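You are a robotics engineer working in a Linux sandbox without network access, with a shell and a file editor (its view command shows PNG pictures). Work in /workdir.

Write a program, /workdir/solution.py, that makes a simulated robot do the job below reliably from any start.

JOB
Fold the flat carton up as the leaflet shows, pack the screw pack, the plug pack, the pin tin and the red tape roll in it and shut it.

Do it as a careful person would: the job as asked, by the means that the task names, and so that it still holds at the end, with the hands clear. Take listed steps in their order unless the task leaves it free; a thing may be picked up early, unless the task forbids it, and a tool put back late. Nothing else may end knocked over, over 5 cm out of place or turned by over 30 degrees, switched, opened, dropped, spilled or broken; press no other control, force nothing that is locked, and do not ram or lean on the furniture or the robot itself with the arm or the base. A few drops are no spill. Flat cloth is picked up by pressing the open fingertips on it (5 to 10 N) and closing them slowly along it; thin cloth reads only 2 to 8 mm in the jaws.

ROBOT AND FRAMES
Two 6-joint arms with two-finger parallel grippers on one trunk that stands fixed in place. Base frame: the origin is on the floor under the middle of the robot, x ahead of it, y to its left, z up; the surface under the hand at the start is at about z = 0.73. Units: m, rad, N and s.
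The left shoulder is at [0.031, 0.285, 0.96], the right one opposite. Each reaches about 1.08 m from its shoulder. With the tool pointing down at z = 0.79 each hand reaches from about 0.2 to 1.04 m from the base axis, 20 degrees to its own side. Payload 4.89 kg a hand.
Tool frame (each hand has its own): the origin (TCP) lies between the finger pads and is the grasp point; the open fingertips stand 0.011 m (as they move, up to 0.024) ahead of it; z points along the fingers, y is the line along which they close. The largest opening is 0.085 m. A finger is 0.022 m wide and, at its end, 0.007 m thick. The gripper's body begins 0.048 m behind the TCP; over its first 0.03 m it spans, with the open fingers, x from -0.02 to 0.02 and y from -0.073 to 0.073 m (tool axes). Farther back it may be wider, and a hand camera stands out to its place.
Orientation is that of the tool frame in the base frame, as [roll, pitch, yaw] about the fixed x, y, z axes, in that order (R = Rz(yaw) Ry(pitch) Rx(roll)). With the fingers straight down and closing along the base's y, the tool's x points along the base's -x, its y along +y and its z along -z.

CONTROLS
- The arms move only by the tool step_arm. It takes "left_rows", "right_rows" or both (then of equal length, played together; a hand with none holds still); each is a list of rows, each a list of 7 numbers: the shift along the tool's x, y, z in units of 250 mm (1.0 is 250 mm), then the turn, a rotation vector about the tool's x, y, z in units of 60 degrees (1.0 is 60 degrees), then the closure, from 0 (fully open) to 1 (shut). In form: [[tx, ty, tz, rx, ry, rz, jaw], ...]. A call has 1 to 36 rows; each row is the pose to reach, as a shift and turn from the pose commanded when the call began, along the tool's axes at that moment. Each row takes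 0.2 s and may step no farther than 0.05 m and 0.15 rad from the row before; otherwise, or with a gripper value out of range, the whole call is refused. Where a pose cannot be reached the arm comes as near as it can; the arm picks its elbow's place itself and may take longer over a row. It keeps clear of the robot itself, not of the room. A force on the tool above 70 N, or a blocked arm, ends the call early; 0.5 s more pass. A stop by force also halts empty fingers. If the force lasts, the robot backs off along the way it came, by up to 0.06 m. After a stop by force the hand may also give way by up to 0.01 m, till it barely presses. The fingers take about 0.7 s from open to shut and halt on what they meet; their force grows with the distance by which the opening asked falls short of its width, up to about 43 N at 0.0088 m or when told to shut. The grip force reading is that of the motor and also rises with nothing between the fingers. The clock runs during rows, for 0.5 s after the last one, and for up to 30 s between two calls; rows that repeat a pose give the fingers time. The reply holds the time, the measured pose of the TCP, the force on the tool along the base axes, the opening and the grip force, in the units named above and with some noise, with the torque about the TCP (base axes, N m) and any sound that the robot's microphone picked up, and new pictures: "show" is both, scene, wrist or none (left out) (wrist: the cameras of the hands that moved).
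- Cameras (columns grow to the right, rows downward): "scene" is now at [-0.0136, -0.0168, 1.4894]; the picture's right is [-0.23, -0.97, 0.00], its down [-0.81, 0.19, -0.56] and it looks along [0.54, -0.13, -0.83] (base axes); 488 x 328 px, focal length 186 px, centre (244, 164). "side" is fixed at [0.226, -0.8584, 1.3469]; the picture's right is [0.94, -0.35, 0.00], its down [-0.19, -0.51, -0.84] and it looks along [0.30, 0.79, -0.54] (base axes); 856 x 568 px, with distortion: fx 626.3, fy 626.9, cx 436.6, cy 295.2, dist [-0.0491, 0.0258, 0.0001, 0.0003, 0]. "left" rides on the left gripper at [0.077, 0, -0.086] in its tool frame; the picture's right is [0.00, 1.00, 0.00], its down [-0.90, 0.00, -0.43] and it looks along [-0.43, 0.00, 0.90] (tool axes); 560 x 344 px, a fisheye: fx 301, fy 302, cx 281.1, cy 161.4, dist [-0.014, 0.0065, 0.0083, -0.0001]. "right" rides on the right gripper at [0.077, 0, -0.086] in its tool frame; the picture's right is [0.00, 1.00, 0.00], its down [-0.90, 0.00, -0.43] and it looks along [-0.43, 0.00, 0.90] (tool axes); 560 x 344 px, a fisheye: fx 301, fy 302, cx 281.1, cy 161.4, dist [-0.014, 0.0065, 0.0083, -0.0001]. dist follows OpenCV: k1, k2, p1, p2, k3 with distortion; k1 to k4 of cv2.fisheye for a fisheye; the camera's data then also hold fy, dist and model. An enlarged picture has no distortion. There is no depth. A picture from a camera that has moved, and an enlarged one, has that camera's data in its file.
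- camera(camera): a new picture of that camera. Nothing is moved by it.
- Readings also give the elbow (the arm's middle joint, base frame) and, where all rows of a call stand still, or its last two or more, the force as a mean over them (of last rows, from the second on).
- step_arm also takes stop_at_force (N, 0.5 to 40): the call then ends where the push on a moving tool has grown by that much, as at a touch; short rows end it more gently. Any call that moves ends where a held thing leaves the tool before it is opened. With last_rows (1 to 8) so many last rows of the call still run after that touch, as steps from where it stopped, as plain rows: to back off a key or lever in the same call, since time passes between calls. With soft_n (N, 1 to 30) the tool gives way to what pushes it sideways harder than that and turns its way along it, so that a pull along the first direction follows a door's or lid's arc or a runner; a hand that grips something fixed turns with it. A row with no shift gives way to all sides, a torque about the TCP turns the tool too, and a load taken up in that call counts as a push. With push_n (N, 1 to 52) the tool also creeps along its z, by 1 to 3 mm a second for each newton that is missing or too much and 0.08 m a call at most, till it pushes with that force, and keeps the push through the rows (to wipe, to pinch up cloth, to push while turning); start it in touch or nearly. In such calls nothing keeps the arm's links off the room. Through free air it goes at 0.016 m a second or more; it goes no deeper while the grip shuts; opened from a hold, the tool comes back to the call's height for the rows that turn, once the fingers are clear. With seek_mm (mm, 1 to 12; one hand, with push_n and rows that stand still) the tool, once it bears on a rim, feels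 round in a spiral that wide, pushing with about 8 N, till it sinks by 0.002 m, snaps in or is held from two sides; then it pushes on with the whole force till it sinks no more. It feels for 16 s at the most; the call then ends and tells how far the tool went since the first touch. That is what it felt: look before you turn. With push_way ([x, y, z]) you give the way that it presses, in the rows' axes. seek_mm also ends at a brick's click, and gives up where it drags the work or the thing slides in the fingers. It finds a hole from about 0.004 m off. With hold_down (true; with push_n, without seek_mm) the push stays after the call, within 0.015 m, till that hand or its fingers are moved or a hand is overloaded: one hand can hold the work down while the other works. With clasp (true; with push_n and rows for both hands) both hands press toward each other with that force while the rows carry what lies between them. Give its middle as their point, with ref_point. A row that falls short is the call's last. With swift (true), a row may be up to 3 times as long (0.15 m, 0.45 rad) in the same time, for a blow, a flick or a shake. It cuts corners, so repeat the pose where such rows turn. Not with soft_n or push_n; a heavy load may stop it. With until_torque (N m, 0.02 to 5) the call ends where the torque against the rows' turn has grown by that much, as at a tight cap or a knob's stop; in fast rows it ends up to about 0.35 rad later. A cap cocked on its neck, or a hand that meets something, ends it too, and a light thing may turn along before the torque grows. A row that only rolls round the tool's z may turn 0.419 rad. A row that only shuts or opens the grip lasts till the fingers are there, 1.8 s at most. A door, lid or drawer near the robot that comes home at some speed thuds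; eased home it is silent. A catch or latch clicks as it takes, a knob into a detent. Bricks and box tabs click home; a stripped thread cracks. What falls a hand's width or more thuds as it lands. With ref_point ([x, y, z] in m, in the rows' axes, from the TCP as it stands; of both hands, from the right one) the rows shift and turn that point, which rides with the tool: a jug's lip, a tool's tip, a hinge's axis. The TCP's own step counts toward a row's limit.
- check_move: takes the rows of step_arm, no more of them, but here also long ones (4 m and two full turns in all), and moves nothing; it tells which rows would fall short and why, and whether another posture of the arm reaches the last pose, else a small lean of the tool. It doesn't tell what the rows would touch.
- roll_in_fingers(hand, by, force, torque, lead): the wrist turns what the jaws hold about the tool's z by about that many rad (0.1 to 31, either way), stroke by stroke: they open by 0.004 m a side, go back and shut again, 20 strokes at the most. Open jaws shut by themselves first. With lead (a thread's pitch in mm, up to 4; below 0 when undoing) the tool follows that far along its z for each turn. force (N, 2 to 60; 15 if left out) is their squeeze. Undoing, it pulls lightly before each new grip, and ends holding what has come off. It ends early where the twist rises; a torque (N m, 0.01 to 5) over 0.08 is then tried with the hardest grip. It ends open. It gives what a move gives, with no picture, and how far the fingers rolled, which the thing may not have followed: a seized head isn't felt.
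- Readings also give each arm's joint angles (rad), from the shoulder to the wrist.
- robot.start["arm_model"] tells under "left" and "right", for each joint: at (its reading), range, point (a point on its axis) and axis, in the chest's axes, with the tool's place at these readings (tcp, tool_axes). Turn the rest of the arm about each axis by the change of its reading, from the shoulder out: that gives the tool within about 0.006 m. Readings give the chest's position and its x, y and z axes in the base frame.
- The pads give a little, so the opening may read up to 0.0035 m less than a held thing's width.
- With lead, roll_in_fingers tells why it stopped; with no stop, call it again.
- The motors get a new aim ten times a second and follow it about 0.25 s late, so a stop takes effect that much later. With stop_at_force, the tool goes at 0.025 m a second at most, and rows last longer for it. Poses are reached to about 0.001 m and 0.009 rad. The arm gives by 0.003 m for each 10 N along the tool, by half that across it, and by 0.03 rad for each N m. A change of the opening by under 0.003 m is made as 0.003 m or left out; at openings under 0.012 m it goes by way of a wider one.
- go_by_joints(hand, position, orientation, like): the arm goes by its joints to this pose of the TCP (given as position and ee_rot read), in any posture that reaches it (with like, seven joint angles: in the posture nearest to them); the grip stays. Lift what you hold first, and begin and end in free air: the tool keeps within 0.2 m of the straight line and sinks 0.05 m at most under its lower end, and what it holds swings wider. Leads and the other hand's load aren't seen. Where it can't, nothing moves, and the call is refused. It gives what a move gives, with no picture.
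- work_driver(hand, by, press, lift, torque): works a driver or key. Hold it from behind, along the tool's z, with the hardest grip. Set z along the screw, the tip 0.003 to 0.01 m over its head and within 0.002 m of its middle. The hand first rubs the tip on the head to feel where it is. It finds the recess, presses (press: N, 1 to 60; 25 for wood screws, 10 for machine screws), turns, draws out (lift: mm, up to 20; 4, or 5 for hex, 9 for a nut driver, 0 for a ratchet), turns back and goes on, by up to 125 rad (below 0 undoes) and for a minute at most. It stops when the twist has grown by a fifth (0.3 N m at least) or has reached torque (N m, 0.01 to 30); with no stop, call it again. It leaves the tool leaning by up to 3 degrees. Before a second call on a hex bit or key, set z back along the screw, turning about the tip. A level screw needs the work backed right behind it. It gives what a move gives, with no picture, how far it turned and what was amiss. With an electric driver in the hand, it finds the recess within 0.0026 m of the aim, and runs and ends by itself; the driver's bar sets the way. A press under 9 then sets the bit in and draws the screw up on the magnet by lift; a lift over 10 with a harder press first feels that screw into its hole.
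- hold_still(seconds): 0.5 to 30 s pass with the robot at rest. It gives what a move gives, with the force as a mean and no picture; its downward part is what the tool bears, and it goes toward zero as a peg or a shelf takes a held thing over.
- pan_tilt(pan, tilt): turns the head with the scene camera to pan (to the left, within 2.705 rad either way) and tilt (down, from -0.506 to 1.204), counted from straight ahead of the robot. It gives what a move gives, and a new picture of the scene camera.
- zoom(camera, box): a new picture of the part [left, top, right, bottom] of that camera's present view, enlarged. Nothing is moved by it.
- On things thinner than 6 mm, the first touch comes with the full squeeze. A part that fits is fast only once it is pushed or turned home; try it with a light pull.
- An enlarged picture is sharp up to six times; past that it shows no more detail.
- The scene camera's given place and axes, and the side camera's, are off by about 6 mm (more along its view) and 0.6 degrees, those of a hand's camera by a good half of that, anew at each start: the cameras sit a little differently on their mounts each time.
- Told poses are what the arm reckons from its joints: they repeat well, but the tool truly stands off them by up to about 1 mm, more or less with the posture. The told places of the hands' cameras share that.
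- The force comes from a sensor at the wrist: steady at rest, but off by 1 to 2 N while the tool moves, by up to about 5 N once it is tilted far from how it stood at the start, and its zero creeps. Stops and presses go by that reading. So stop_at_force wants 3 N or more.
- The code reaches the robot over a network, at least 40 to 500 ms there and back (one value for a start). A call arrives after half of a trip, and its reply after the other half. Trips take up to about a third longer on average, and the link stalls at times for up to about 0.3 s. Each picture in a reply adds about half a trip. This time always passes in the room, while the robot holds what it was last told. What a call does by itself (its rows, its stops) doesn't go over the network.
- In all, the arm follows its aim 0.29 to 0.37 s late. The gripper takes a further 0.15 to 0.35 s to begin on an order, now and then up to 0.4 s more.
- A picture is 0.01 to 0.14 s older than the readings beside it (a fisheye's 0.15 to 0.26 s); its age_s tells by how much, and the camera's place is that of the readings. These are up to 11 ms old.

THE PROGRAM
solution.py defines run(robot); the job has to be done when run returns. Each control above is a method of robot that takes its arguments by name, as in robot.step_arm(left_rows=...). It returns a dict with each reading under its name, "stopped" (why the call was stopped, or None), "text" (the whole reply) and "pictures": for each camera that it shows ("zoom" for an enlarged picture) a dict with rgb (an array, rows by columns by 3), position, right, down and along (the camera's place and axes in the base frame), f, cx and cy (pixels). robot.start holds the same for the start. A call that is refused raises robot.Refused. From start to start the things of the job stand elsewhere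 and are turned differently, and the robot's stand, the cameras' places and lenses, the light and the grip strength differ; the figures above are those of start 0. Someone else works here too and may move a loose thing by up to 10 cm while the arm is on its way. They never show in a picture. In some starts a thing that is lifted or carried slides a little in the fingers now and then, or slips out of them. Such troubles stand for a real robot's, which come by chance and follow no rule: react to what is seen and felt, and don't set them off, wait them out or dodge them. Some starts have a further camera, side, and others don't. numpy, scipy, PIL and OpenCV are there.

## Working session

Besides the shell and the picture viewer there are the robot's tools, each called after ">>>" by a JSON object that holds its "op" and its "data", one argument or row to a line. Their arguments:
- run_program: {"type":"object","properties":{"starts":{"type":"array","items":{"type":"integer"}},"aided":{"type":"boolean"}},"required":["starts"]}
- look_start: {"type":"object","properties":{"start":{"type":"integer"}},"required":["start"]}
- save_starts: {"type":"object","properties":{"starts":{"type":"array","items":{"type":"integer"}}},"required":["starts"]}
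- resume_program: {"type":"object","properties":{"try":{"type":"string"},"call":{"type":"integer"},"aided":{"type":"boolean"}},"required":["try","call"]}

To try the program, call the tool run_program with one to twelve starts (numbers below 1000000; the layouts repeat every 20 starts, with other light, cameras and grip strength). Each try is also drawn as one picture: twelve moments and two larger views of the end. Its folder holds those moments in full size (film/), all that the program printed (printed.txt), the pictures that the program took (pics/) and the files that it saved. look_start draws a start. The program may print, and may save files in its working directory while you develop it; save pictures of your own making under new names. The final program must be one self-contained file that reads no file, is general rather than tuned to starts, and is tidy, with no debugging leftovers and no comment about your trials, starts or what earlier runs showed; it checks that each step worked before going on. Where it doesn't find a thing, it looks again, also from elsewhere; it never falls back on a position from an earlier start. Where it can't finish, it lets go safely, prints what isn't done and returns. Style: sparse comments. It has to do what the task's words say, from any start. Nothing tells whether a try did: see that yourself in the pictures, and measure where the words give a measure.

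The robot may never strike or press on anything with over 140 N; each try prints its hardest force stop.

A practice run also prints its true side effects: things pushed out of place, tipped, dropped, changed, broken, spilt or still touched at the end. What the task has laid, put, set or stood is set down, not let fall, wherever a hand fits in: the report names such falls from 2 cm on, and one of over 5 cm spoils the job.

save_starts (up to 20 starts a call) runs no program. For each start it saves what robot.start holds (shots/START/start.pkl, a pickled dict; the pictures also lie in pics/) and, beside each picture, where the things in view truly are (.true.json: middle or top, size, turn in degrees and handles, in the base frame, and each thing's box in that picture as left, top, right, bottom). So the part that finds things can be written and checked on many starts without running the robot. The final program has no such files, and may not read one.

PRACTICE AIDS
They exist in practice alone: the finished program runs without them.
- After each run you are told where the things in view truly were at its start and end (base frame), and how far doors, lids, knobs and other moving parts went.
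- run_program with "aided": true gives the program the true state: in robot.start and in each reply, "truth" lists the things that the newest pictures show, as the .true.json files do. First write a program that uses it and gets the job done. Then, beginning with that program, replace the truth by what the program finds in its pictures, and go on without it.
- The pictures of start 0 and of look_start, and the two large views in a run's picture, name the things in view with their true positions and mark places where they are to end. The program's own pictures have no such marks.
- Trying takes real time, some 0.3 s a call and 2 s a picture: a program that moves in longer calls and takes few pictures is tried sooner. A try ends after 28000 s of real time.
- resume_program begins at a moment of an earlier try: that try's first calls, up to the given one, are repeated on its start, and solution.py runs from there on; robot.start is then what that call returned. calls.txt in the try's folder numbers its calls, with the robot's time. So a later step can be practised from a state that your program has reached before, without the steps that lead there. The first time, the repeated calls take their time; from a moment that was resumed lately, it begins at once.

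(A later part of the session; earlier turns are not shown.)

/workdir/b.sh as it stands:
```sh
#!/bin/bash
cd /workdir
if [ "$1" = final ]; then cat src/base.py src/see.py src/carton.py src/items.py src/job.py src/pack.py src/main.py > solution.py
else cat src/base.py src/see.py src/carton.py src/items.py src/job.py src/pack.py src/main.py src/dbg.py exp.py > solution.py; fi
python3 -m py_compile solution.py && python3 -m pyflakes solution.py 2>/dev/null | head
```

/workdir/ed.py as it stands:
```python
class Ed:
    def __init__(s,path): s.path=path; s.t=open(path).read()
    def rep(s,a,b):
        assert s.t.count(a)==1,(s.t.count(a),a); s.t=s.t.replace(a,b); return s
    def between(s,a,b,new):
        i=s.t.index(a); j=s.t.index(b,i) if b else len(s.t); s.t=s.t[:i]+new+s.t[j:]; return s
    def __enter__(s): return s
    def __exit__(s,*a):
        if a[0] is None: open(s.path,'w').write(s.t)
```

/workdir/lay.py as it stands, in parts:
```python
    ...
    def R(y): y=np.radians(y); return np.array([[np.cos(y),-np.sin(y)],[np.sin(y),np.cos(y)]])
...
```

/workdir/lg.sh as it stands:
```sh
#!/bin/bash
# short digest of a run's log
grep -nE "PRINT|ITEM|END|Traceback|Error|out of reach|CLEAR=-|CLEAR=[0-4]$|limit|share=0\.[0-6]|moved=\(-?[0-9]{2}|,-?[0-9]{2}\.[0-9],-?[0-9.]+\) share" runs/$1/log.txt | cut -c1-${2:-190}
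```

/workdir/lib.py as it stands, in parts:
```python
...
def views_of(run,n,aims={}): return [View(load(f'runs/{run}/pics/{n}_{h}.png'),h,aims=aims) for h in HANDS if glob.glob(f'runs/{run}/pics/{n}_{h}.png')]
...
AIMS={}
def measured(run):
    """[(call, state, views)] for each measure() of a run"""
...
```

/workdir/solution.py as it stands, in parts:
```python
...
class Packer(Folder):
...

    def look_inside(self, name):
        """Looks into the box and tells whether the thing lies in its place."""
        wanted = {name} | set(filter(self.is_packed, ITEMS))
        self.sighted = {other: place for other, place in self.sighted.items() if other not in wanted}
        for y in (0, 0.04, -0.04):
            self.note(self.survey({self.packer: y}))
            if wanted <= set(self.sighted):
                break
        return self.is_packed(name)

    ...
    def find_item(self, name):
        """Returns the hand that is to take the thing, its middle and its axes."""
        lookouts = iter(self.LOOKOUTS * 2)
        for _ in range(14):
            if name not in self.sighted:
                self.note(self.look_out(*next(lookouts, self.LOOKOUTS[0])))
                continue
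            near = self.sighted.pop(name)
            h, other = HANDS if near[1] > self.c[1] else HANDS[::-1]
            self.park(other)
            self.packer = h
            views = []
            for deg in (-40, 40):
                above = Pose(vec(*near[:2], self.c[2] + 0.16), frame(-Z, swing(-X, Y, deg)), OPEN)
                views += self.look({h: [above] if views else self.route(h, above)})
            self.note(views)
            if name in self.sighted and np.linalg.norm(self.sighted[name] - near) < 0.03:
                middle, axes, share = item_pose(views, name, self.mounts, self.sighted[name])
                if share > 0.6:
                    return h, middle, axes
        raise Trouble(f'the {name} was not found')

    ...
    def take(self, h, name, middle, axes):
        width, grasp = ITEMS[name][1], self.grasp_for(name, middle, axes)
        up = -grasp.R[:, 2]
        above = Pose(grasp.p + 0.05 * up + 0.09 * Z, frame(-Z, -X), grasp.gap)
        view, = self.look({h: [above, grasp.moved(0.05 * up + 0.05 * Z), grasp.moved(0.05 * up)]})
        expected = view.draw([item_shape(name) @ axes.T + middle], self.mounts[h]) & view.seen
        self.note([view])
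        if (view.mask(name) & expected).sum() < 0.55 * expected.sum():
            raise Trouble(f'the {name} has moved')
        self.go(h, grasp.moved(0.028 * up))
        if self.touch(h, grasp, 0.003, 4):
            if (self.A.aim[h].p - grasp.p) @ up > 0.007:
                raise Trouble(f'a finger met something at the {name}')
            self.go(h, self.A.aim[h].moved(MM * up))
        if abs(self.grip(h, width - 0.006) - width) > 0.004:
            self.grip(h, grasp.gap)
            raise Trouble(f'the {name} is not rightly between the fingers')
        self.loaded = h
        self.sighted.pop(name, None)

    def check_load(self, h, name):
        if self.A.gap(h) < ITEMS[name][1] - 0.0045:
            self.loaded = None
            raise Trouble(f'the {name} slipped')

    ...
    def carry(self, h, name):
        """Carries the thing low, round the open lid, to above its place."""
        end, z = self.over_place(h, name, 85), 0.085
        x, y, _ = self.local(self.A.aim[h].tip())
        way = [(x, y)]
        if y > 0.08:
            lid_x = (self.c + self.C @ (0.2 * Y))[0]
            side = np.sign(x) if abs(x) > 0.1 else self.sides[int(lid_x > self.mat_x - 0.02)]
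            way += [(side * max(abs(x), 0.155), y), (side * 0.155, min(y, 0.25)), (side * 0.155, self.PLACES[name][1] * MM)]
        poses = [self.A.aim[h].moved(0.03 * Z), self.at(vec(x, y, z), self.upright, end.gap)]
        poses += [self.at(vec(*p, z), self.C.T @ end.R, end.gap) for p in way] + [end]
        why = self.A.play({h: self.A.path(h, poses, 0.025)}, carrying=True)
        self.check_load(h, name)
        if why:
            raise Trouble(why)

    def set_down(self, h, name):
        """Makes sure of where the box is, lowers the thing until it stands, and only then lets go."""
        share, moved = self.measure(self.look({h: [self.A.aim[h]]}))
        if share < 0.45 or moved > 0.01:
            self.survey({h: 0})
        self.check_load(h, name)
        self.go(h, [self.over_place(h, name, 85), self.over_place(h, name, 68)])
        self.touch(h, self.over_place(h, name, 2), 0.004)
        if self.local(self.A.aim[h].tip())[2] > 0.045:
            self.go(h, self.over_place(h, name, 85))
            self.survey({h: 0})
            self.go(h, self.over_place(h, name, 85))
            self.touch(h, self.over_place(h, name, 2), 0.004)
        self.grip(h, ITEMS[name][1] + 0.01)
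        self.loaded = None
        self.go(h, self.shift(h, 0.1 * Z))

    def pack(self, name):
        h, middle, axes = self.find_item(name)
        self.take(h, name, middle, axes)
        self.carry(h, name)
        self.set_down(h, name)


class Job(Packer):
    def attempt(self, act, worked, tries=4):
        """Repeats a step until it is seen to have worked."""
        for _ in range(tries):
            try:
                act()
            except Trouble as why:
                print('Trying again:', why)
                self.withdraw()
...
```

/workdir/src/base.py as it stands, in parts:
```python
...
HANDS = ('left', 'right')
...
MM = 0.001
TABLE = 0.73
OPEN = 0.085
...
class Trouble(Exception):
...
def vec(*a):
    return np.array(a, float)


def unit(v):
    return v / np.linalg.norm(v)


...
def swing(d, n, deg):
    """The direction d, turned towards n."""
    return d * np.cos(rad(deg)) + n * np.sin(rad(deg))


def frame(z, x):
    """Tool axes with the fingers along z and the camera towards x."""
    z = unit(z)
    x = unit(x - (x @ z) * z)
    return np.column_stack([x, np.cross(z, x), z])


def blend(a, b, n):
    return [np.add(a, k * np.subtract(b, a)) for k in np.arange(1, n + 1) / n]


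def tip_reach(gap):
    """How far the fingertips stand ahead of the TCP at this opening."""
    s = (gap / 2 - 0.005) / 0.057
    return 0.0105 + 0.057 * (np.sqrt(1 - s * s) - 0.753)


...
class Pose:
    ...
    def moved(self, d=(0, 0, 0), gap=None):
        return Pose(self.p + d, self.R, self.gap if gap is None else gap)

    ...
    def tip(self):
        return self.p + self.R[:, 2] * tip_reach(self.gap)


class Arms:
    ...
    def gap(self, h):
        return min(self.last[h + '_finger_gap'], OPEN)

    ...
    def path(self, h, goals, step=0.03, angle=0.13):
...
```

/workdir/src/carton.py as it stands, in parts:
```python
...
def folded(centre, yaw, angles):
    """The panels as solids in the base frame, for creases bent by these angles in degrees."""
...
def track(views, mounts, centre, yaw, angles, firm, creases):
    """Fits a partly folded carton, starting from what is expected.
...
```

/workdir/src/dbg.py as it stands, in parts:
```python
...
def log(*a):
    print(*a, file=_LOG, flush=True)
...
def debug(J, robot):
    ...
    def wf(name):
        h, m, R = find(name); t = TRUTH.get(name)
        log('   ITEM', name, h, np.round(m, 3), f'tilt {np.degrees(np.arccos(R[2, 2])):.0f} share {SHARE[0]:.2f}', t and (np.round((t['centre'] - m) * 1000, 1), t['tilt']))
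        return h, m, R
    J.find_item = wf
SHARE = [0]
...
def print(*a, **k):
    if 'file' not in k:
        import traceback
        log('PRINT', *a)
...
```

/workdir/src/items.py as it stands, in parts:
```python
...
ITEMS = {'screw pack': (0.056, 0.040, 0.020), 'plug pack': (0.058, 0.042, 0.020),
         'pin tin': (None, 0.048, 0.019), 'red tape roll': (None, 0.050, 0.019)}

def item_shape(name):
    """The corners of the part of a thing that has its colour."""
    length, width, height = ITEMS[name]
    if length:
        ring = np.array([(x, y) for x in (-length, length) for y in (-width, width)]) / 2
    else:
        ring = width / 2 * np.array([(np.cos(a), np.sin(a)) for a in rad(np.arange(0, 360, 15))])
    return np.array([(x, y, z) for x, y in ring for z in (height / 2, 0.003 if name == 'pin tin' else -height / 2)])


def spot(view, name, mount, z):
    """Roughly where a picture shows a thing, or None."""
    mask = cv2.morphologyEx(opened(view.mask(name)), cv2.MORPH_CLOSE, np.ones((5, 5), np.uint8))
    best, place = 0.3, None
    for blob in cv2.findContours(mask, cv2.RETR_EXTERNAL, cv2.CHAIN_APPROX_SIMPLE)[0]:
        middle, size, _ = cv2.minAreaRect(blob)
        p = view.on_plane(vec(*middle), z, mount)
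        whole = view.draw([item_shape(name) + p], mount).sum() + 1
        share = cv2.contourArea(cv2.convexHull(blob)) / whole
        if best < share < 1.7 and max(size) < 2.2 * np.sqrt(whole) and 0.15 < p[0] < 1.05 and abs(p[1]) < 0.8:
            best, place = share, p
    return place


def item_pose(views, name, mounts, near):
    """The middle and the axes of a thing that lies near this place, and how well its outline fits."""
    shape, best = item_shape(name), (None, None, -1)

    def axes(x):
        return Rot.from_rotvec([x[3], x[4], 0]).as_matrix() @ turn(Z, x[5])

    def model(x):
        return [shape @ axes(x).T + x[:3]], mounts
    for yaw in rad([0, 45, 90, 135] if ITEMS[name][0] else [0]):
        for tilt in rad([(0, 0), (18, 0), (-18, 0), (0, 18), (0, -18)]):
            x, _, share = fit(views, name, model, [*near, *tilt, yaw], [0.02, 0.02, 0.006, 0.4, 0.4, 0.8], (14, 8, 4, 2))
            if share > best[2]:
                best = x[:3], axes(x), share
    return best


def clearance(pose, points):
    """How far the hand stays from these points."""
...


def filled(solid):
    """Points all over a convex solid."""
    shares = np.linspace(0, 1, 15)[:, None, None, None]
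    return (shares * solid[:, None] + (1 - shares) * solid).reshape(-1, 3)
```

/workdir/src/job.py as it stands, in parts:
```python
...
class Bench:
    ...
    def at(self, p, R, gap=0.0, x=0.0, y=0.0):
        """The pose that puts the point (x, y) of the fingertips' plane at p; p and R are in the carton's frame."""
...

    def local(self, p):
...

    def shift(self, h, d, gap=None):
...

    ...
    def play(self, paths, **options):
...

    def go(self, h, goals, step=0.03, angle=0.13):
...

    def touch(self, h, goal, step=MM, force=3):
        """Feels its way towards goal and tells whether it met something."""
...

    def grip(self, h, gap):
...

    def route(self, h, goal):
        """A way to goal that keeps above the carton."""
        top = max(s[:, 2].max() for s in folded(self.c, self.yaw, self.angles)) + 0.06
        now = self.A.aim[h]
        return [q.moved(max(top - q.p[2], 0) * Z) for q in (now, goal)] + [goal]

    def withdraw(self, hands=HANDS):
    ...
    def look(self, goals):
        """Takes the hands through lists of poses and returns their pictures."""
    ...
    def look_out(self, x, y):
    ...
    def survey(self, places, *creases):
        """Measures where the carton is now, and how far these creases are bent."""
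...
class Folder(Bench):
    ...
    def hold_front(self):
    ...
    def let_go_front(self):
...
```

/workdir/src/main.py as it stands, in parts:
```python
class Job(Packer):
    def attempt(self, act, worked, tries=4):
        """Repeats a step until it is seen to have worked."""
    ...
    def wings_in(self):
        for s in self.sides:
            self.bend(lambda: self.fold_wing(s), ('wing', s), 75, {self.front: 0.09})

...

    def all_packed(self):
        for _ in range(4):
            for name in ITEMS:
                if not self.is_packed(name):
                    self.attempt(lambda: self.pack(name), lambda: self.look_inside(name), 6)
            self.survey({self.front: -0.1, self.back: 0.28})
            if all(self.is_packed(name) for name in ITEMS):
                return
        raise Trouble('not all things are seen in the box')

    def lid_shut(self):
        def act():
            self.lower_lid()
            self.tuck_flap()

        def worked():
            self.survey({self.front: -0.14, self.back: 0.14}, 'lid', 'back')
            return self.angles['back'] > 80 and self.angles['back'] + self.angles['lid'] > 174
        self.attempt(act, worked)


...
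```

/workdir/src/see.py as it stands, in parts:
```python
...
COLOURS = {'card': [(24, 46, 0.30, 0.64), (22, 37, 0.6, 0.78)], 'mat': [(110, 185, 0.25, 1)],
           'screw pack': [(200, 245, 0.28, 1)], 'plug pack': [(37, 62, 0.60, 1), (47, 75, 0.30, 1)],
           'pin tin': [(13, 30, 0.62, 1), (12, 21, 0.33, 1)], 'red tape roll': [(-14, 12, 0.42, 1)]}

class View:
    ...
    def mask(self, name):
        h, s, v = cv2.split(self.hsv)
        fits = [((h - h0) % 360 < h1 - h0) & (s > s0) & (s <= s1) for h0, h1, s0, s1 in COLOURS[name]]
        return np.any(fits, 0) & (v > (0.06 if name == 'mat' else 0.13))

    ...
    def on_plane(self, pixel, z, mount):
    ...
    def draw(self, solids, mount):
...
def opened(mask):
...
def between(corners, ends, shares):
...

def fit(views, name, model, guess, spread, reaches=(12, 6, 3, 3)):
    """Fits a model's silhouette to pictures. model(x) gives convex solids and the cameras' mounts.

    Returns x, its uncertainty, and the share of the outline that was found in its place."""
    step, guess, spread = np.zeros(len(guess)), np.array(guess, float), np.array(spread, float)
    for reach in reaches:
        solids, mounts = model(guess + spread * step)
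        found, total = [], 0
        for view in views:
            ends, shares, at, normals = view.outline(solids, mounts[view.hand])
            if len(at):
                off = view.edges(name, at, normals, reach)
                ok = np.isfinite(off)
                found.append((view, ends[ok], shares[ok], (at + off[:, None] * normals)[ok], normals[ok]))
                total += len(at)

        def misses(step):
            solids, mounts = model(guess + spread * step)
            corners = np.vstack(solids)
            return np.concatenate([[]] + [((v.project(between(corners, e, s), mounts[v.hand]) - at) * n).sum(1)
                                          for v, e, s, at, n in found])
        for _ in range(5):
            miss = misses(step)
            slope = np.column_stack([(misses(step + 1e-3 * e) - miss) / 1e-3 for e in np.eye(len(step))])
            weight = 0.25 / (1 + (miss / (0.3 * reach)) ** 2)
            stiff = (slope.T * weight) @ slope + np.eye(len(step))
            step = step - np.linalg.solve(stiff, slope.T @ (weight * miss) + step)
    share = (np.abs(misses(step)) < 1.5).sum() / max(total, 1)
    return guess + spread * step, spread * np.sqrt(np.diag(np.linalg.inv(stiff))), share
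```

View /workdir/pics/m.png

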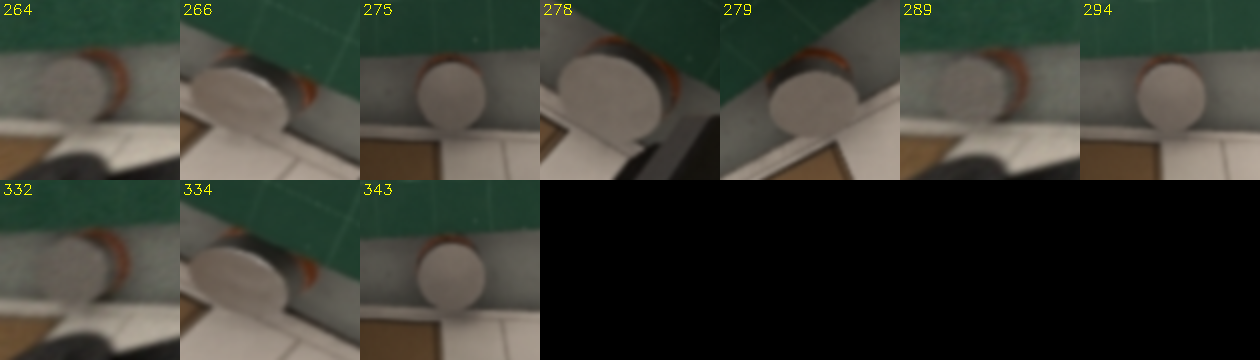

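```bash
cd /workdir && cp src/pack.py src/pack_044.py && cat > src/pack.py <<'E'


class Packer(Folder):
    PLACES = {'screw pack': (-37, -29), 'plug pack': (37, 32), 'pin tin': (-31, 32), 'red tape roll': (31, -29)}

    def __init__(self, robot):
        super().__init__(robot)
        self.places = {name: vec(*place) * MM for name, place in self.PLACES.items()}
        self.colour = {name: name for name in ITEMS}
        self.sighted, self.mistaken, self.slid = {}, [], np.zeros(3)
        self.packer, self.span = self.front, 0

    def note(self, views):
        for name in ITEMS:
            found = [(worth, p) for view in views
                     for worth, p in spots(view, name, self.colour[name], self.mounts[view.hand], self.c[2] + 0.008)
                     if not any(other == name and np.linalg.norm(p - q) < 0.03 for other, q in self.mistaken)]
            if found:
                self.sighted[name] = max(found, key=lambda f: f[0])[1]

    def is_packed(self, name):
        return name in self.sighted and np.abs(self.local(self.sighted[name])[:2] - self.places[name]).max() < 0.014

    def in_tray(self, p):
        return np.abs(self.local(p)[:2]).max() < 0.08

    def look_inside(self, name):
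        """Looks into the box and tells whether the thing lies in its place."""
        wanted = {name} | set(filter(self.is_packed, ITEMS))
        self.sighted = {other: place for other, place in self.sighted.items() if other not in wanted}
        for y in (0, 0.04, -0.04):
            self.note(self.survey({self.packer: y}))
            if wanted <= set(self.sighted):
                break
        return self.is_packed(name)

    def park(self, *hands):
        places = dict(zip(HANDS, (vec(0.45, self.c[1] + side * 0.36, TABLE + 0.28) for side in (1, -1))))
        self.A.play({h: self.A.path(h, self.route(h, Pose(places[h], downward(0), OPEN)), 0.04) for h in hands})

    def examine(self, name):
        """Looks closely where the thing was sighted. Returns its middle and its axes if it is there."""
        near, views = self.sighted.pop(name), []
        self.packer, other = HANDS if near[1] > self.c[1] else HANDS[::-1]
        self.park(other)
        for deg in (-40, 40):
            above = Pose(vec(*near[:2], max(self.c[2] + 0.16, self.top() + 0.035)), downward(deg), OPEN)
            views += self.look({self.packer: [above] if views else self.route(self.packer, above)})
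        self.note(views)
        if name in self.sighted and np.linalg.norm(self.sighted[name] - near) > 0.03:
            return None
        middle, axes, share = item_pose(views, name, self.colour[name], self.mounts, self.sighted.get(name, near))
        if share > 0.6:
            self.sighted[name] = middle
            return middle, axes
        self.mistaken.append((name, self.sighted.pop(name, near)))
        return None

    def find_item(self, name):
        for colour in self.colour[name], UNDERSIDES.get(name, name), name:
            self.colour[name], self.mistaken = colour, []
            for lookout in (None, *self.LOOKOUTS):
                if lookout:
                    self.note(self.look_out(*lookout))
                for _ in range(3):
                    if name in self.sighted and (found := self.examine(name)):
                        return found
        raise Trouble(f'the {name} was not found')

    def grasp_for(self, name, middle, axes):
        """The grasp with most room round it, and that room. It leans halfway to a thing that lies aslant."""
        length, width, _ = ITEMS[name]
        n = unit(axes[:, 2] + Z)
        others = [item_shape(other) + p for other, p in self.sighted.items() if other != name]
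        points = filled(folded(self.c, self.yaw, self.angles)[1:] + others)
        stand = np.array([(self.mat_x + 0.19 + 0.7 * z, middle[1] + y, TABLE + z)
                          for z in np.arange(0, 0.26, 0.01) for y in np.arange(-0.12, 0.12, 0.01)])
        ways = [(swing(-X, Y, deg), width) for deg in range(-120, 121, 15)]
        if length:
            ways = [(s * axes[:, i], span) for i, span in enumerate((width, length)) for s in (1, -1)]
        poses = [Pose(middle + n * (tip_reach(span) - 4 * MM), frame(-n, x), span + 0.018) for x, span in ways if x[0] < 0.7]

        def room(q):
            return min(clearance(q.moved(up * n), points) for up in np.arange(0, 0.17, 0.02))

        def worth(q):
            liking = -0.002 * q.R[0, 0] - 0.015 * abs(q.R[2, 1]) - 0.3 * q.gap
            return min(room(q), 0.012) + np.clip(clearance(q, stand), -0.01, 0.012) / 2 + liking
        best = max(poses, key=worth)
        return best, room(best)

    def slide(self, d):
        """Slides the box over the mat by its front wall."""
        self.park(self.back)
        self.hold_front()
        self.go(self.front, self.A.aim[self.front].moved(d), 0.008)
        self.c, self.slid = self.c + d, self.slid + d
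        self.let_go_front()

    def take(self, h, name, middle, axes, grasp):
        up, self.span = -grasp.R[:, 2], grasp.gap - 0.018
        high = grasp.moved((self.top() + 0.04 - grasp.p[2]) / up[2] * up)
        view, = self.look({h: [Pose(high.p, downward(0), grasp.gap), high, grasp.moved(0.05 * up)]})
        expected = view.draw([item_shape(name) @ axes.T + middle], self.mounts[h]) & view.seen
        self.note([view])
        if (view.mask(self.colour[name]) & expected).sum() < 0.55 * expected.sum():
            raise Trouble(f'the {name} has moved')
        self.go(h, grasp.moved(0.028 * up))
        if self.touch(h, grasp, 0.003, 4):
            if (self.A.aim[h].p - grasp.p) @ up > 0.007:
                raise Trouble(f'a finger met something at the {name}')
            self.go(h, self.A.aim[h].moved(MM * up))
        if abs(self.grip(h, self.span - 0.006) - self.span) > 0.004:
            self.grip(h, grasp.gap)
            raise Trouble(f'the {name} is not rightly between the fingers')
        self.loaded = h
        self.sighted.pop(name, None)

    def check_load(self, h, name):
        if self.A.gap(h) < self.span - 0.0045:
            self.loaded = None
            raise Trouble(f'the {name} slipped')

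    def over_place(self, h, name, z):
        return self.at(vec(*self.places[name], z * MM), frame(-Z, Y if h == self.back else -Y), self.A.aim[h].gap)

    def carry(self, h, name):
        """Carries the thing low, round the open lid, to above its place."""
        now, end, lane = self.A.aim[h], self.over_place(h, name, 80), 0.165
        x, y, _ = self.local(now.tip())
        way = [(x, y), (x, y)]
        if y > 0.08:
            lid_x = (self.c + self.C @ (0.2 * Y))[0]
            side = np.sign(x) if abs(x) > 0.08 else self.sides[int(lid_x > self.mat_x - 0.02)]
            out, beyond = side * max(abs(x), lane), max(y, 0.325)
            way[1:] = [(out, y)] if abs(x) > y - 0.16 else [(x, beyond), (out, beyond)]
            way += [(side * lane, min(y, 0.25)), (side * lane, self.places[name][1])]

        def low(p, deg):
            z = np.interp(np.abs(p).max(), (0.13, 0.16), (0.08, 0.036))
            return self.at(vec(*p, z), self.C.T @ downward(deg), now.gap)
        way, yaws = way + [self.places[name]], [np.degrees(np.arctan2(q.R[1, 0], -q.R[0, 0])) for q in (now, end)]
        poses = [now.moved(0.02 * Z), low(way[0], yaws[0]), low(way[1], yaws[0]), low(way[1], np.mean(yaws))]
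        for a, b in zip(way[1:], way[2:]):
            poses += [low(p, yaws[1]) for p in [a, *blend(a, b, np.linalg.norm(np.subtract(a, b)) // 0.024 + 1)]]
        why = self.A.play({h: self.A.path(h, poses, 0.03)}, carrying=True)
        self.check_load(h, name)
        if why:
            raise Trouble(why)

    def set_down(self, h, name):
        """Makes sure of where the box is, lowers the thing until it stands, and only then lets go."""
        centre, _, _, share = track(self.look({h: [self.A.aim[h]]}), self.mounts, self.c, self.yaw, self.angles, self.firm, ())
        for doubt in (share < 0.3 or np.linalg.norm(centre - self.c) > 0.007, True):
            if doubt:
                self.survey({h: 0})
            self.check_load(h, name)
            self.go(h, [self.over_place(h, name, 80), self.over_place(h, name, 68)])
            self.touch(h, self.over_place(h, name, 2), 0.004)
            if self.local(self.A.aim[h].tip())[2] < 0.04:
                break
        self.grip(h, self.span + 0.01)
        self.loaded = None
        self.go(h, self.shift(h, 0.1 * Z))

    def pack(self, name):
        middle, axes = self.find_item(name)
        grasp, room = self.grasp_for(name, middle, axes)
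        if self.in_tray(middle):
            if room < -MM:
                self.places[name] = self.local(middle)[:2]
                return
        elif room < 0.005 and np.linalg.norm(self.slid) < 0.08 and self.is_near_box(middle):
            self.slide(0.03 * self.C @ unit((vec(0, np.clip(self.local(middle)[1], 0, 0.15), 0) - self.local(middle)) * (1, 1, 0)))
            self.survey({self.front: -0.1, self.back: 0.28})
            return
        self.take(self.packer, name, middle, axes, grasp)
        self.carry(self.packer, name)
        self.set_down(self.packer, name)
E
python3 - <<'E'
from ed import Ed
with Ed('src/pack.py') as e:
    e.between("    def pack(self, name):",None,'''    def pack(self, name):
        middle, axes = self.find_item(name)
        grasp, room = self.grasp_for(name, middle, axes)
        x, y, _ = self.local(middle)
        if max(abs(x), abs(y)) < 0.08:
            if room < -MM:
                self.places[name] = vec(x, y)
                return
        elif room < 0.005 and abs(x) < 0.17 and -0.14 < y < 0.32 and np.linalg.norm(self.slid) < 0.08:
            self.slide(0.03 * self.C @ unit(vec(-x, np.clip(y, 0, 0.15) - y, 0)))
            return
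        self.take(self.packer, name, middle, axes, grasp)
        self.carry(self.packer, name)
        self.set_down(self.packer, name)
''')
    e.between("    def in_tray(","    def look_inside","")
    e.rep("        self.c, self.slid = self.c + d, self.slid + d\n","""        self.sighted |= {name: self.sighted[name] + d for name in filter(self.is_packed, ITEMS)}
        self.c, self.slid = self.c + d, self.slid + d
""")
with Ed('src/items.py') as e:
    e.between("def spot(view","def item_pose",'''def spots(view, name, colour, mount, z):
    """Roughly where a picture may show a thing: each place with how likely it looks."""
    mask = cv2.morphologyEx(opened(view.mask(colour)), cv2.MORPH_CLOSE, np.ones((5, 5), np.uint8))
    for blob in cv2.findContours(mask, cv2.RETR_LIST, cv2.CHAIN_APPROX_SIMPLE)[0]:
        middle, size, _ = cv2.minAreaRect(blob)
        p = view.on_plane(vec(*middle), z, mount)
        if min(size) > 6 and 0.15 < p[0] < 1.05 and abs(p[1]) < 0.8 and cv2.contourArea(blob, True) < 0:
            whole = view.draw([item_shape(name) + p], mount)
            share = cv2.contourArea(cv2.convexHull(blob)) / (whole.sum() + 1)
            if 0.3 < share < 1.7 and max(size) < 2.2 * np.sqrt(whole.sum()):
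                yield (view.hsv[..., 2] * mask)[whole].mean() / max(share, 1) ** 2, p


''')
    e.rep("def item_pose(views, name, mounts, near):","def item_pose(views, name, colour, mounts, near):")
    e.rep("fit(views, name, model,","fit(views, colour, model,")
    e.between("def filled(",None,'''def filled(solids):
    """Points all over convex solids."""
    shares = np.linspace(0, 1, 25)[:, None, None, None]
    points = np.vstack([(shares * s[:, None] + (1 - shares) * s).reshape(-1, 3) for s in solids])
    return points[np.unique(points // 0.005, axis=0, return_index=True)[1]]
''')
    e.rep("\n\ndef item_shape","UNDERSIDES = {'pin tin': 'bare metal'}\n\n\ndef item_shape")
with Ed('src/see.py') as e:
    e.rep("'red tape roll': [(-14, 12, 0.42, 1)]}","'red tape roll': [(-14, 12, 0.42, 1)],\n           'bare metal': [(0, 360, -1, 0.24)]}")
with Ed('src/base.py') as e:
    e.rep("def blend(a, b, n):",'''def downward(deg):
    """Tool axes with the fingers down and the camera turned from the robot's side towards its left."""
    return frame(-Z, swing(-X, Y, deg))


def blend(a, b, n):''')
with Ed('src/job.py') as e:
    e.rep('''    def route(self, h, goal):
        """A way to goal that keeps above the carton."""
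        top = max(s[:, 2].max() for s in folded(self.c, self.yaw, self.angles)) + 0.06
        now = self.A.aim[h]
        return [q.moved(max(top - q.p[2], 0) * Z) for q in (now, goal)] + [goal]
''','''    def top(self):
        return max(s[:, 2].max() for s in folded(self.c, self.yaw, self.angles))

    def route(self, h, goal):
        """A way to goal that keeps above the carton."""
        return [q.moved(max(self.top() + 0.06 - q.p[2], 0) * Z) for q in (self.A.aim[h], goal)] + [goal]
''')
with Ed('src/main.py') as e:
    e.rep("('wing', s), 75,","('wing', s), 86,")
    e.between("    def all_packed","    def lid_shut",'''    def all_packed(self):
        for _ in range(4):
            for name in ITEMS:
                if not self.is_packed(name):
                    self.attempt(lambda: self.pack(name), lambda: self.look_inside(name), 8)
            if np.linalg.norm(self.slid) > 0.01:
                self.slide(-self.slid)
            self.survey({self.front: -0.1, self.back: 0.28})
            if all(self.is_packed(name) for name in ITEMS):
                return
        raise Trouble('not all things are seen in the box')

''')
with Ed('src/dbg.py') as e:
    e.rep("h, m, R = find(name); t","m, R = find(name); h = J.packer; t")
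    e.rep("        return h, m, R\n    J.find_item = wf","""        return m, R
    J.find_item = wf
    gf = J.grasp_for
    def wg(*a):
        q, room = gf(*a); log(f'   GRASP room={room * 1000:.0f} yaw={np.degrees(np.arctan2(q.R[1, 0], -q.R[0, 0])):.0f} gap={q.gap * 1000:.0f}'); return q, room
    J.grasp_for = wg""")
E
echo "" > exp.py; bash b.sh; python3 - <<'E'
from lib import *
import cv2
m=np.zeros((50,50),np.uint8); m[10:40,10:40]=1; m[20:30,20:30]=0
print([cv2.contourArea(b,True) for b in cv2.findContours(m,cv2.RETR_LIST,cv2.CHAIN_APPROX_SIMPLE)[0]])
for run,cs in (('044_start8',(161,213,227,245,217,221)),('044_start9',(161,241)),('043_start7',(161,189))):
    M,pic=measured(run); st=M[min(M)][0]
    for c in cs:
        if c not in pic: continue
        vs=views_of(run,'%03d'%pic[c],AIMS.get(c,{}))
        print(run,c,{n[:4]:[(round(float(w),2),np.round(p[:2],2).tolist()) for v in vs for w,p in spots(v,n,col,st['mounts'][v.hand],0.751)] for n,col in [(n,n) for n in ITEMS]}, [(round(float(w),2),np.round(p[:2],2).tolist()) for v in vs for w,p in spots(v,'pin tin','bare metal',st['mounts'][v.hand],0.751)])
E
```

```text
[119.0, -841.0]
044_start8 161 {'scre': [(0.24, [0.79, 0.32])], 'plug': [], 'pin ': [(0.26, [0.81, -0.3]), (0.05, [0.59, 0.09])], 'red ': []} [(0.06, [0.56, 0.63]), (0.06, [0.86, 0.29]), (0.12, [0.4, -0.5]), (0.15, [0.32, -0.5])]
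044_start8 213 {'scre': [(0.18, [0.67, 0.05])], 'plug': [(0.57, [0.59, -0.02])], 'pin ': [(0.07, [0.56, 0.09])], 'red ': []} [(0.05, [0.96, 0.48]), (0.07, [1.02, -0.41]), (0.23, [0.89, -0.42])]
044_start8 227 {'scre': [(0.17, [0.67, 0.05])], 'plug': [(0.56, [0.59, -0.02])], 'pin ': [(0.07, [0.56, 0.09])], 'red ': []} [(0.05, [0.97, 0.48]), (0.06, [1.02, -0.41]), (0.23, [0.89, -0.43])]
044_start8 245 {'scre': [(0.21, [0.65, 0.08])], 'plug': [(0.6, [0.58, 0.01])], 'pin ': [(0.11, [0.55, 0.12])], 'red ': []} [(0.06, [1.03, -0.42])]
044_start8 217 {'scre': [(0.3, [0.66, 0.04])], 'plug': [(0.53, [0.59, -0.03]), (0.45, [0.59, -0.02])], 'pin ': [(0.09, [0.37, -0.34]), (0.33, [0.8, -0.31]), (0.1, [0.58, 0.09])], 'red ': []} [(0.06, [0.87, 0.28]), (0.12, [0.4, -0.49]), (0.12, [0.31, -0.5])]
044_start8 221 {'scre': [(0.31, [0.66, 0.04]), (0.29, [0.66, 0.05])], 'plug': [(0.61, [0.59, -0.03]), (0.54, [0.59, -0.01])], 'pin ': [(0.59, [0.81, -0.3]), (0.11, [0.68, -0.05]), (0.12, [0.57, -0.06]), (0.06, [0.55, 0.09])], 'red ': [(0.4, [0.66, -0.37])]} [(0.08, [1.04, -0.14]), (0.21, [0.36, -0.22]), (0.09, [1.02, 0.15])]
044_start9 161 {'scre': [(0.37, [0.51, 0.34])], 'plug': [(0.4, [0.59, 0.39])], 'pin ': [(0.4, [0.51, -0.33]), (0.09, [0.52, 0.05])], 'red ': [(0.32, [0.68, -0.33])]} [(0.13, [1.01, 0.39]), (0.22, [0.84, -0.17]), (0.04, [0.83, -0.08]), (0.12, [0.66, 0.02]), (0.06, [0.88, 0.06]), (0.23, [0.81, -0.12]), (0.1, [0.64, -0.06]), (0.12, [0.56, -0.35]), (0.16, [0.33, -0.42])]
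044_start9 241 {'scre': [], 'plug': [], 'pin ': [], 'red ': []} [(0.14, [1.02, 0.42]), (0.13, [0.67, 0.05]), (0.14, [0.76, 0.34]), (0.14, [0.94, 0.2]), (0.1, [0.68, 0.07])]
043_start7 161 {'scre': [(0.43, [0.57, 0.28])], 'plug': [(0.58, [0.64, 0.34])], 'pin ': [(0.46, [0.69, -0.44]), (0.21, [0.54, -0.02])], 'red ': [(0.55, [0.56, -0.35])]} [(0.08, [0.96, -0.77]), (0.19, [0.92, -0.57])]
043_start7 189 {'scre': [(0.21, [0.64, 0.07])], 'plug': [(0.68, [0.56, 0.01])], 'pin ': [], 'red ': []} [(0.08, [0.93, -0.34]), (0.13, [0.95, 0.42])]
```

```bash
cd /workdir && python3 - <<'E'
from ed import Ed
with Ed('src/pack.py') as e:
    e.between("            found = [(worth, p)","            if found:",'''            wrong = [p for other, p in self.mistaken if other == name]
            found = [(worth, p) for view in views
                     for worth, p in spots(view, name, self.colour[name], self.mounts[view.hand], self.c[2] + 0.008)
                     if abs(p[0] - self.mat_x) < 0.25 and all(np.linalg.norm(p - q) > 0.03 for q in wrong)]
''')
with Ed('src/items.py') as e:
    e.rep("0.15 < p[0] < 1.05 and abs(p[1]) < 0.8","abs(p[1]) < 0.8")
with Ed('src/see.py') as e:
    e.rep("(v > (0.06 if name == 'mat' else 0.13))","(v > DARKEST.get(name, 0.13))")
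    e.rep("(0, 360, -1, 0.24)]}\n","(0, 360, -1, 0.24)]}\nDARKEST = {'mat': 0.06, 'pin tin': 0.25, 'bare metal': 0.25}\n")
E
python3 - <<'E'
from lib import *
for run in ('042_start1','042_start2','043_start4','043_start7','044_start9','044_start10'):
    try: M,pic=measured(run)
    except Exception as x: print(run,x); continue
    out=[]
    for c in sorted(M)[-14:]:
        st=M[c][0]
        for v in views_of(run,'%03d'%pic[c],AIMS.get(c,{})):
            for w,p in spots(v,'pin tin','pin tin',st['mounts'][v.hand],0.751):
                m=v.draw([item_shape('pin tin')*(.7,.7,1)+p],st['mounts'][v.hand])
                out.append((round(float(w),2),round(float(np.percentile(v.hsv[...,2][m],10)),2),np.int32((p-st['c'])@st['C']*1000)[:2].tolist()))
    print(run,out)
E
bash b.sh
```

```text
042_start1 [(0.57, 0.84, [-209, 329]), (0.46, 0.45, [-210, 318]), (0.44, 0.42, [-208, 316]), (0.58, 0.75, [-208, 325]), (0.61, 0.84, [-209, 323]), (0.24, 0.48, [-222, 340]), (0.69, 0.8, [-210, 325]), (0.25, 0.36, [56, 57]), (0.18, 0.32, [-227, 409]), (0.17, 0.3, [-228, 411]), (0.67, 0.9, [-36, 34]), (0.69, 0.94, [-35, 33]), (0.23, 0.31, [17, -38]), (0.67, 0.97, [-36, 37]), (0.11, 0.32, [-74, 59]), (0.28, 0.98, [-36, 27]), (0.19, 0.35, [22, -45]), (0.18, 0.36, [32, -21]), (0.26, 0.37, [56, 58])]
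042_start2 [(0.28, 0.24, [52, -248]), (0.34, 0.11, [61, -241]), (0.41, 0.12, [65, -237]), (0.41, 0.09, [65, -236]), (0.06, 0.35, [57, -235]), (0.5, 0.76, [48, -242]), (0.09, 0.45, [41, -230]), (0.1, 0.43, [40, -230]), (0.66, 0.86, [-28, 33]), (0.68, 0.9, [-27, 33]), (0.46, 0.55, [-25, 16]), (0.09, 0.46, [-29, 22])]
043_start4 [(0.57, 0.7, [-35, 34]), (0.64, 0.84, [-36, 34]), (0.61, 0.74, [-35, 34]), (0.6, 0.83, [-35, 37]), (0.15, 0.28, [47, 602]), (0.19, 0.29, [56, 54])]
043_start7 [(0.65, 0.95, [-32, 30]), (0.31, 0.97, [-26, 33]), (0.11, 0.27, [6, -77]), (0.61, 0.97, [-32, 32]), (0.06, 0.26, [34, -73]), (0.32, 0.61, [-24, 36]), (0.13, 0.64, [-23, 31]), (0.08, 0.28, [40, -21]), (0.33, 0.97, [-32, 37]), (0.11, 0.17, [-64, 68]), (0.15, 0.34, [20, -91]), (0.41, 0.95, [-32, 38]), (0.1, 0.31, [-63, 70]), (0.11, 0.2, [-110, 64]), (0.57, 0.96, [-34, 33]), (0.12, 0.22, [-107, 67]), (0.56, 0.95, [-34, 37]), (0.11, 0.2, [-108, 66]), (0.55, 0.9, [-33, 36]), (0.13, 0.23, [-109, 69]), (0.55, 0.97, [-32, 38])]
044_start9 [(0.41, 0.7, [-48, 419]), (0.19, 0.29, [-20, -65]), (0.1, 0.23, [-30, -10]), (0.31, 0.33, [-37, 34]), (0.24, 0.28, [-36, 32]), (0.31, 0.32, [-37, 34]), (0.64, 0.75, [-37, 38]), (0.42, 0.53, [-37, 21])]
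044_start10 [(0.38, 0.44, [-15, 375]), (0.09, 0.24, [-14, -33]), (0.29, 0.3, [-33, 31]), (0.22, 0.2, [3, -125]), (0.06, 0.23, [36, -45]), (0.32, 0.37, [-33, 30]), (0.27, 0.29, [-33, 31]), (0.53, 0.64, [-34, 35]), (0.46, 0.57, [-34, 18]), (0.06, 0.25, [48, 47])]
```

```bash
cd /workdir && python3 - <<'E'
from ed import Ed
with Ed('src/see.py') as e:
    e.rep("'pin tin': 0.25,","'pin tin': 0.19,")
with Ed('src/pack.py') as e:
    e.between("    def is_packed(","    def park(",'''    def lies_in_place(self, name, views):
        if name not in self.sighted or np.abs(self.local(self.sighted[name])[:2] - self.places[name]).max() > 0.014:
            return False
        return item_pose(views, name, self.colour[name], self.mounts, self.sighted[name])[2] > 0.5

    def look_inside(self, name):
        """Looks into the box and tells whether the thing lies in its place. Those packed before are checked too."""
        wanted, self.packed = self.packed | {name}, set()
        self.sighted = {other: p for other, p in self.sighted.items() if other not in wanted}
        for y in (0, 0.04, -0.04):
            views = self.survey({self.packer: y})
            self.note(views)
            self.packed |= {other for other in wanted - self.packed if self.lies_in_place(other, views)}
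            if self.packed == wanted:
                break
        return name in self.packed

''')
    e.rep("        for name in ITEMS:\n            wrong","        for name in ITEMS.keys() - self.packed:\n            wrong")
    e.rep("self.sighted, self.mistaken, self.slid = {}, [], np.zeros(3)","self.sighted, self.mistaken, self.packed, self.slid = {}, [], set(), np.zeros(3)")
    e.rep("for name in filter(self.is_packed, ITEMS)}","for name in self.packed}")
with Ed('src/main.py') as e:
    e.rep("if not self.is_packed(name):","if name not in self.packed:")
    e.rep("if all(self.is_packed(name) for name in ITEMS):","if self.packed == set(ITEMS):")
E
bash b.sh; cat > sum.sh <<'E'
#!/bin/bash
for r in runs/$1_*; do r=${r#runs/}; echo "== $r"; bash lg.sh $r ${2:-170} | sed 's/fr=[0-9]* to=[0-9]* in=[0-9]* //; s/s[+-]=9[01] fe[+-]=[0-9]* //g' | grep -v "ITEM" | head -${3:-14}; grep -h "ITEM" runs/$r/log.txt | awk '{printf "%s ", $0}' | grep -oE "share [0-9.]+" | tr '\n' ' '; grep -h GRASP runs/$r/log.txt | tr -s ' ' | tr '\n' ' '; echo; done
E
```

```text
(no output)
```

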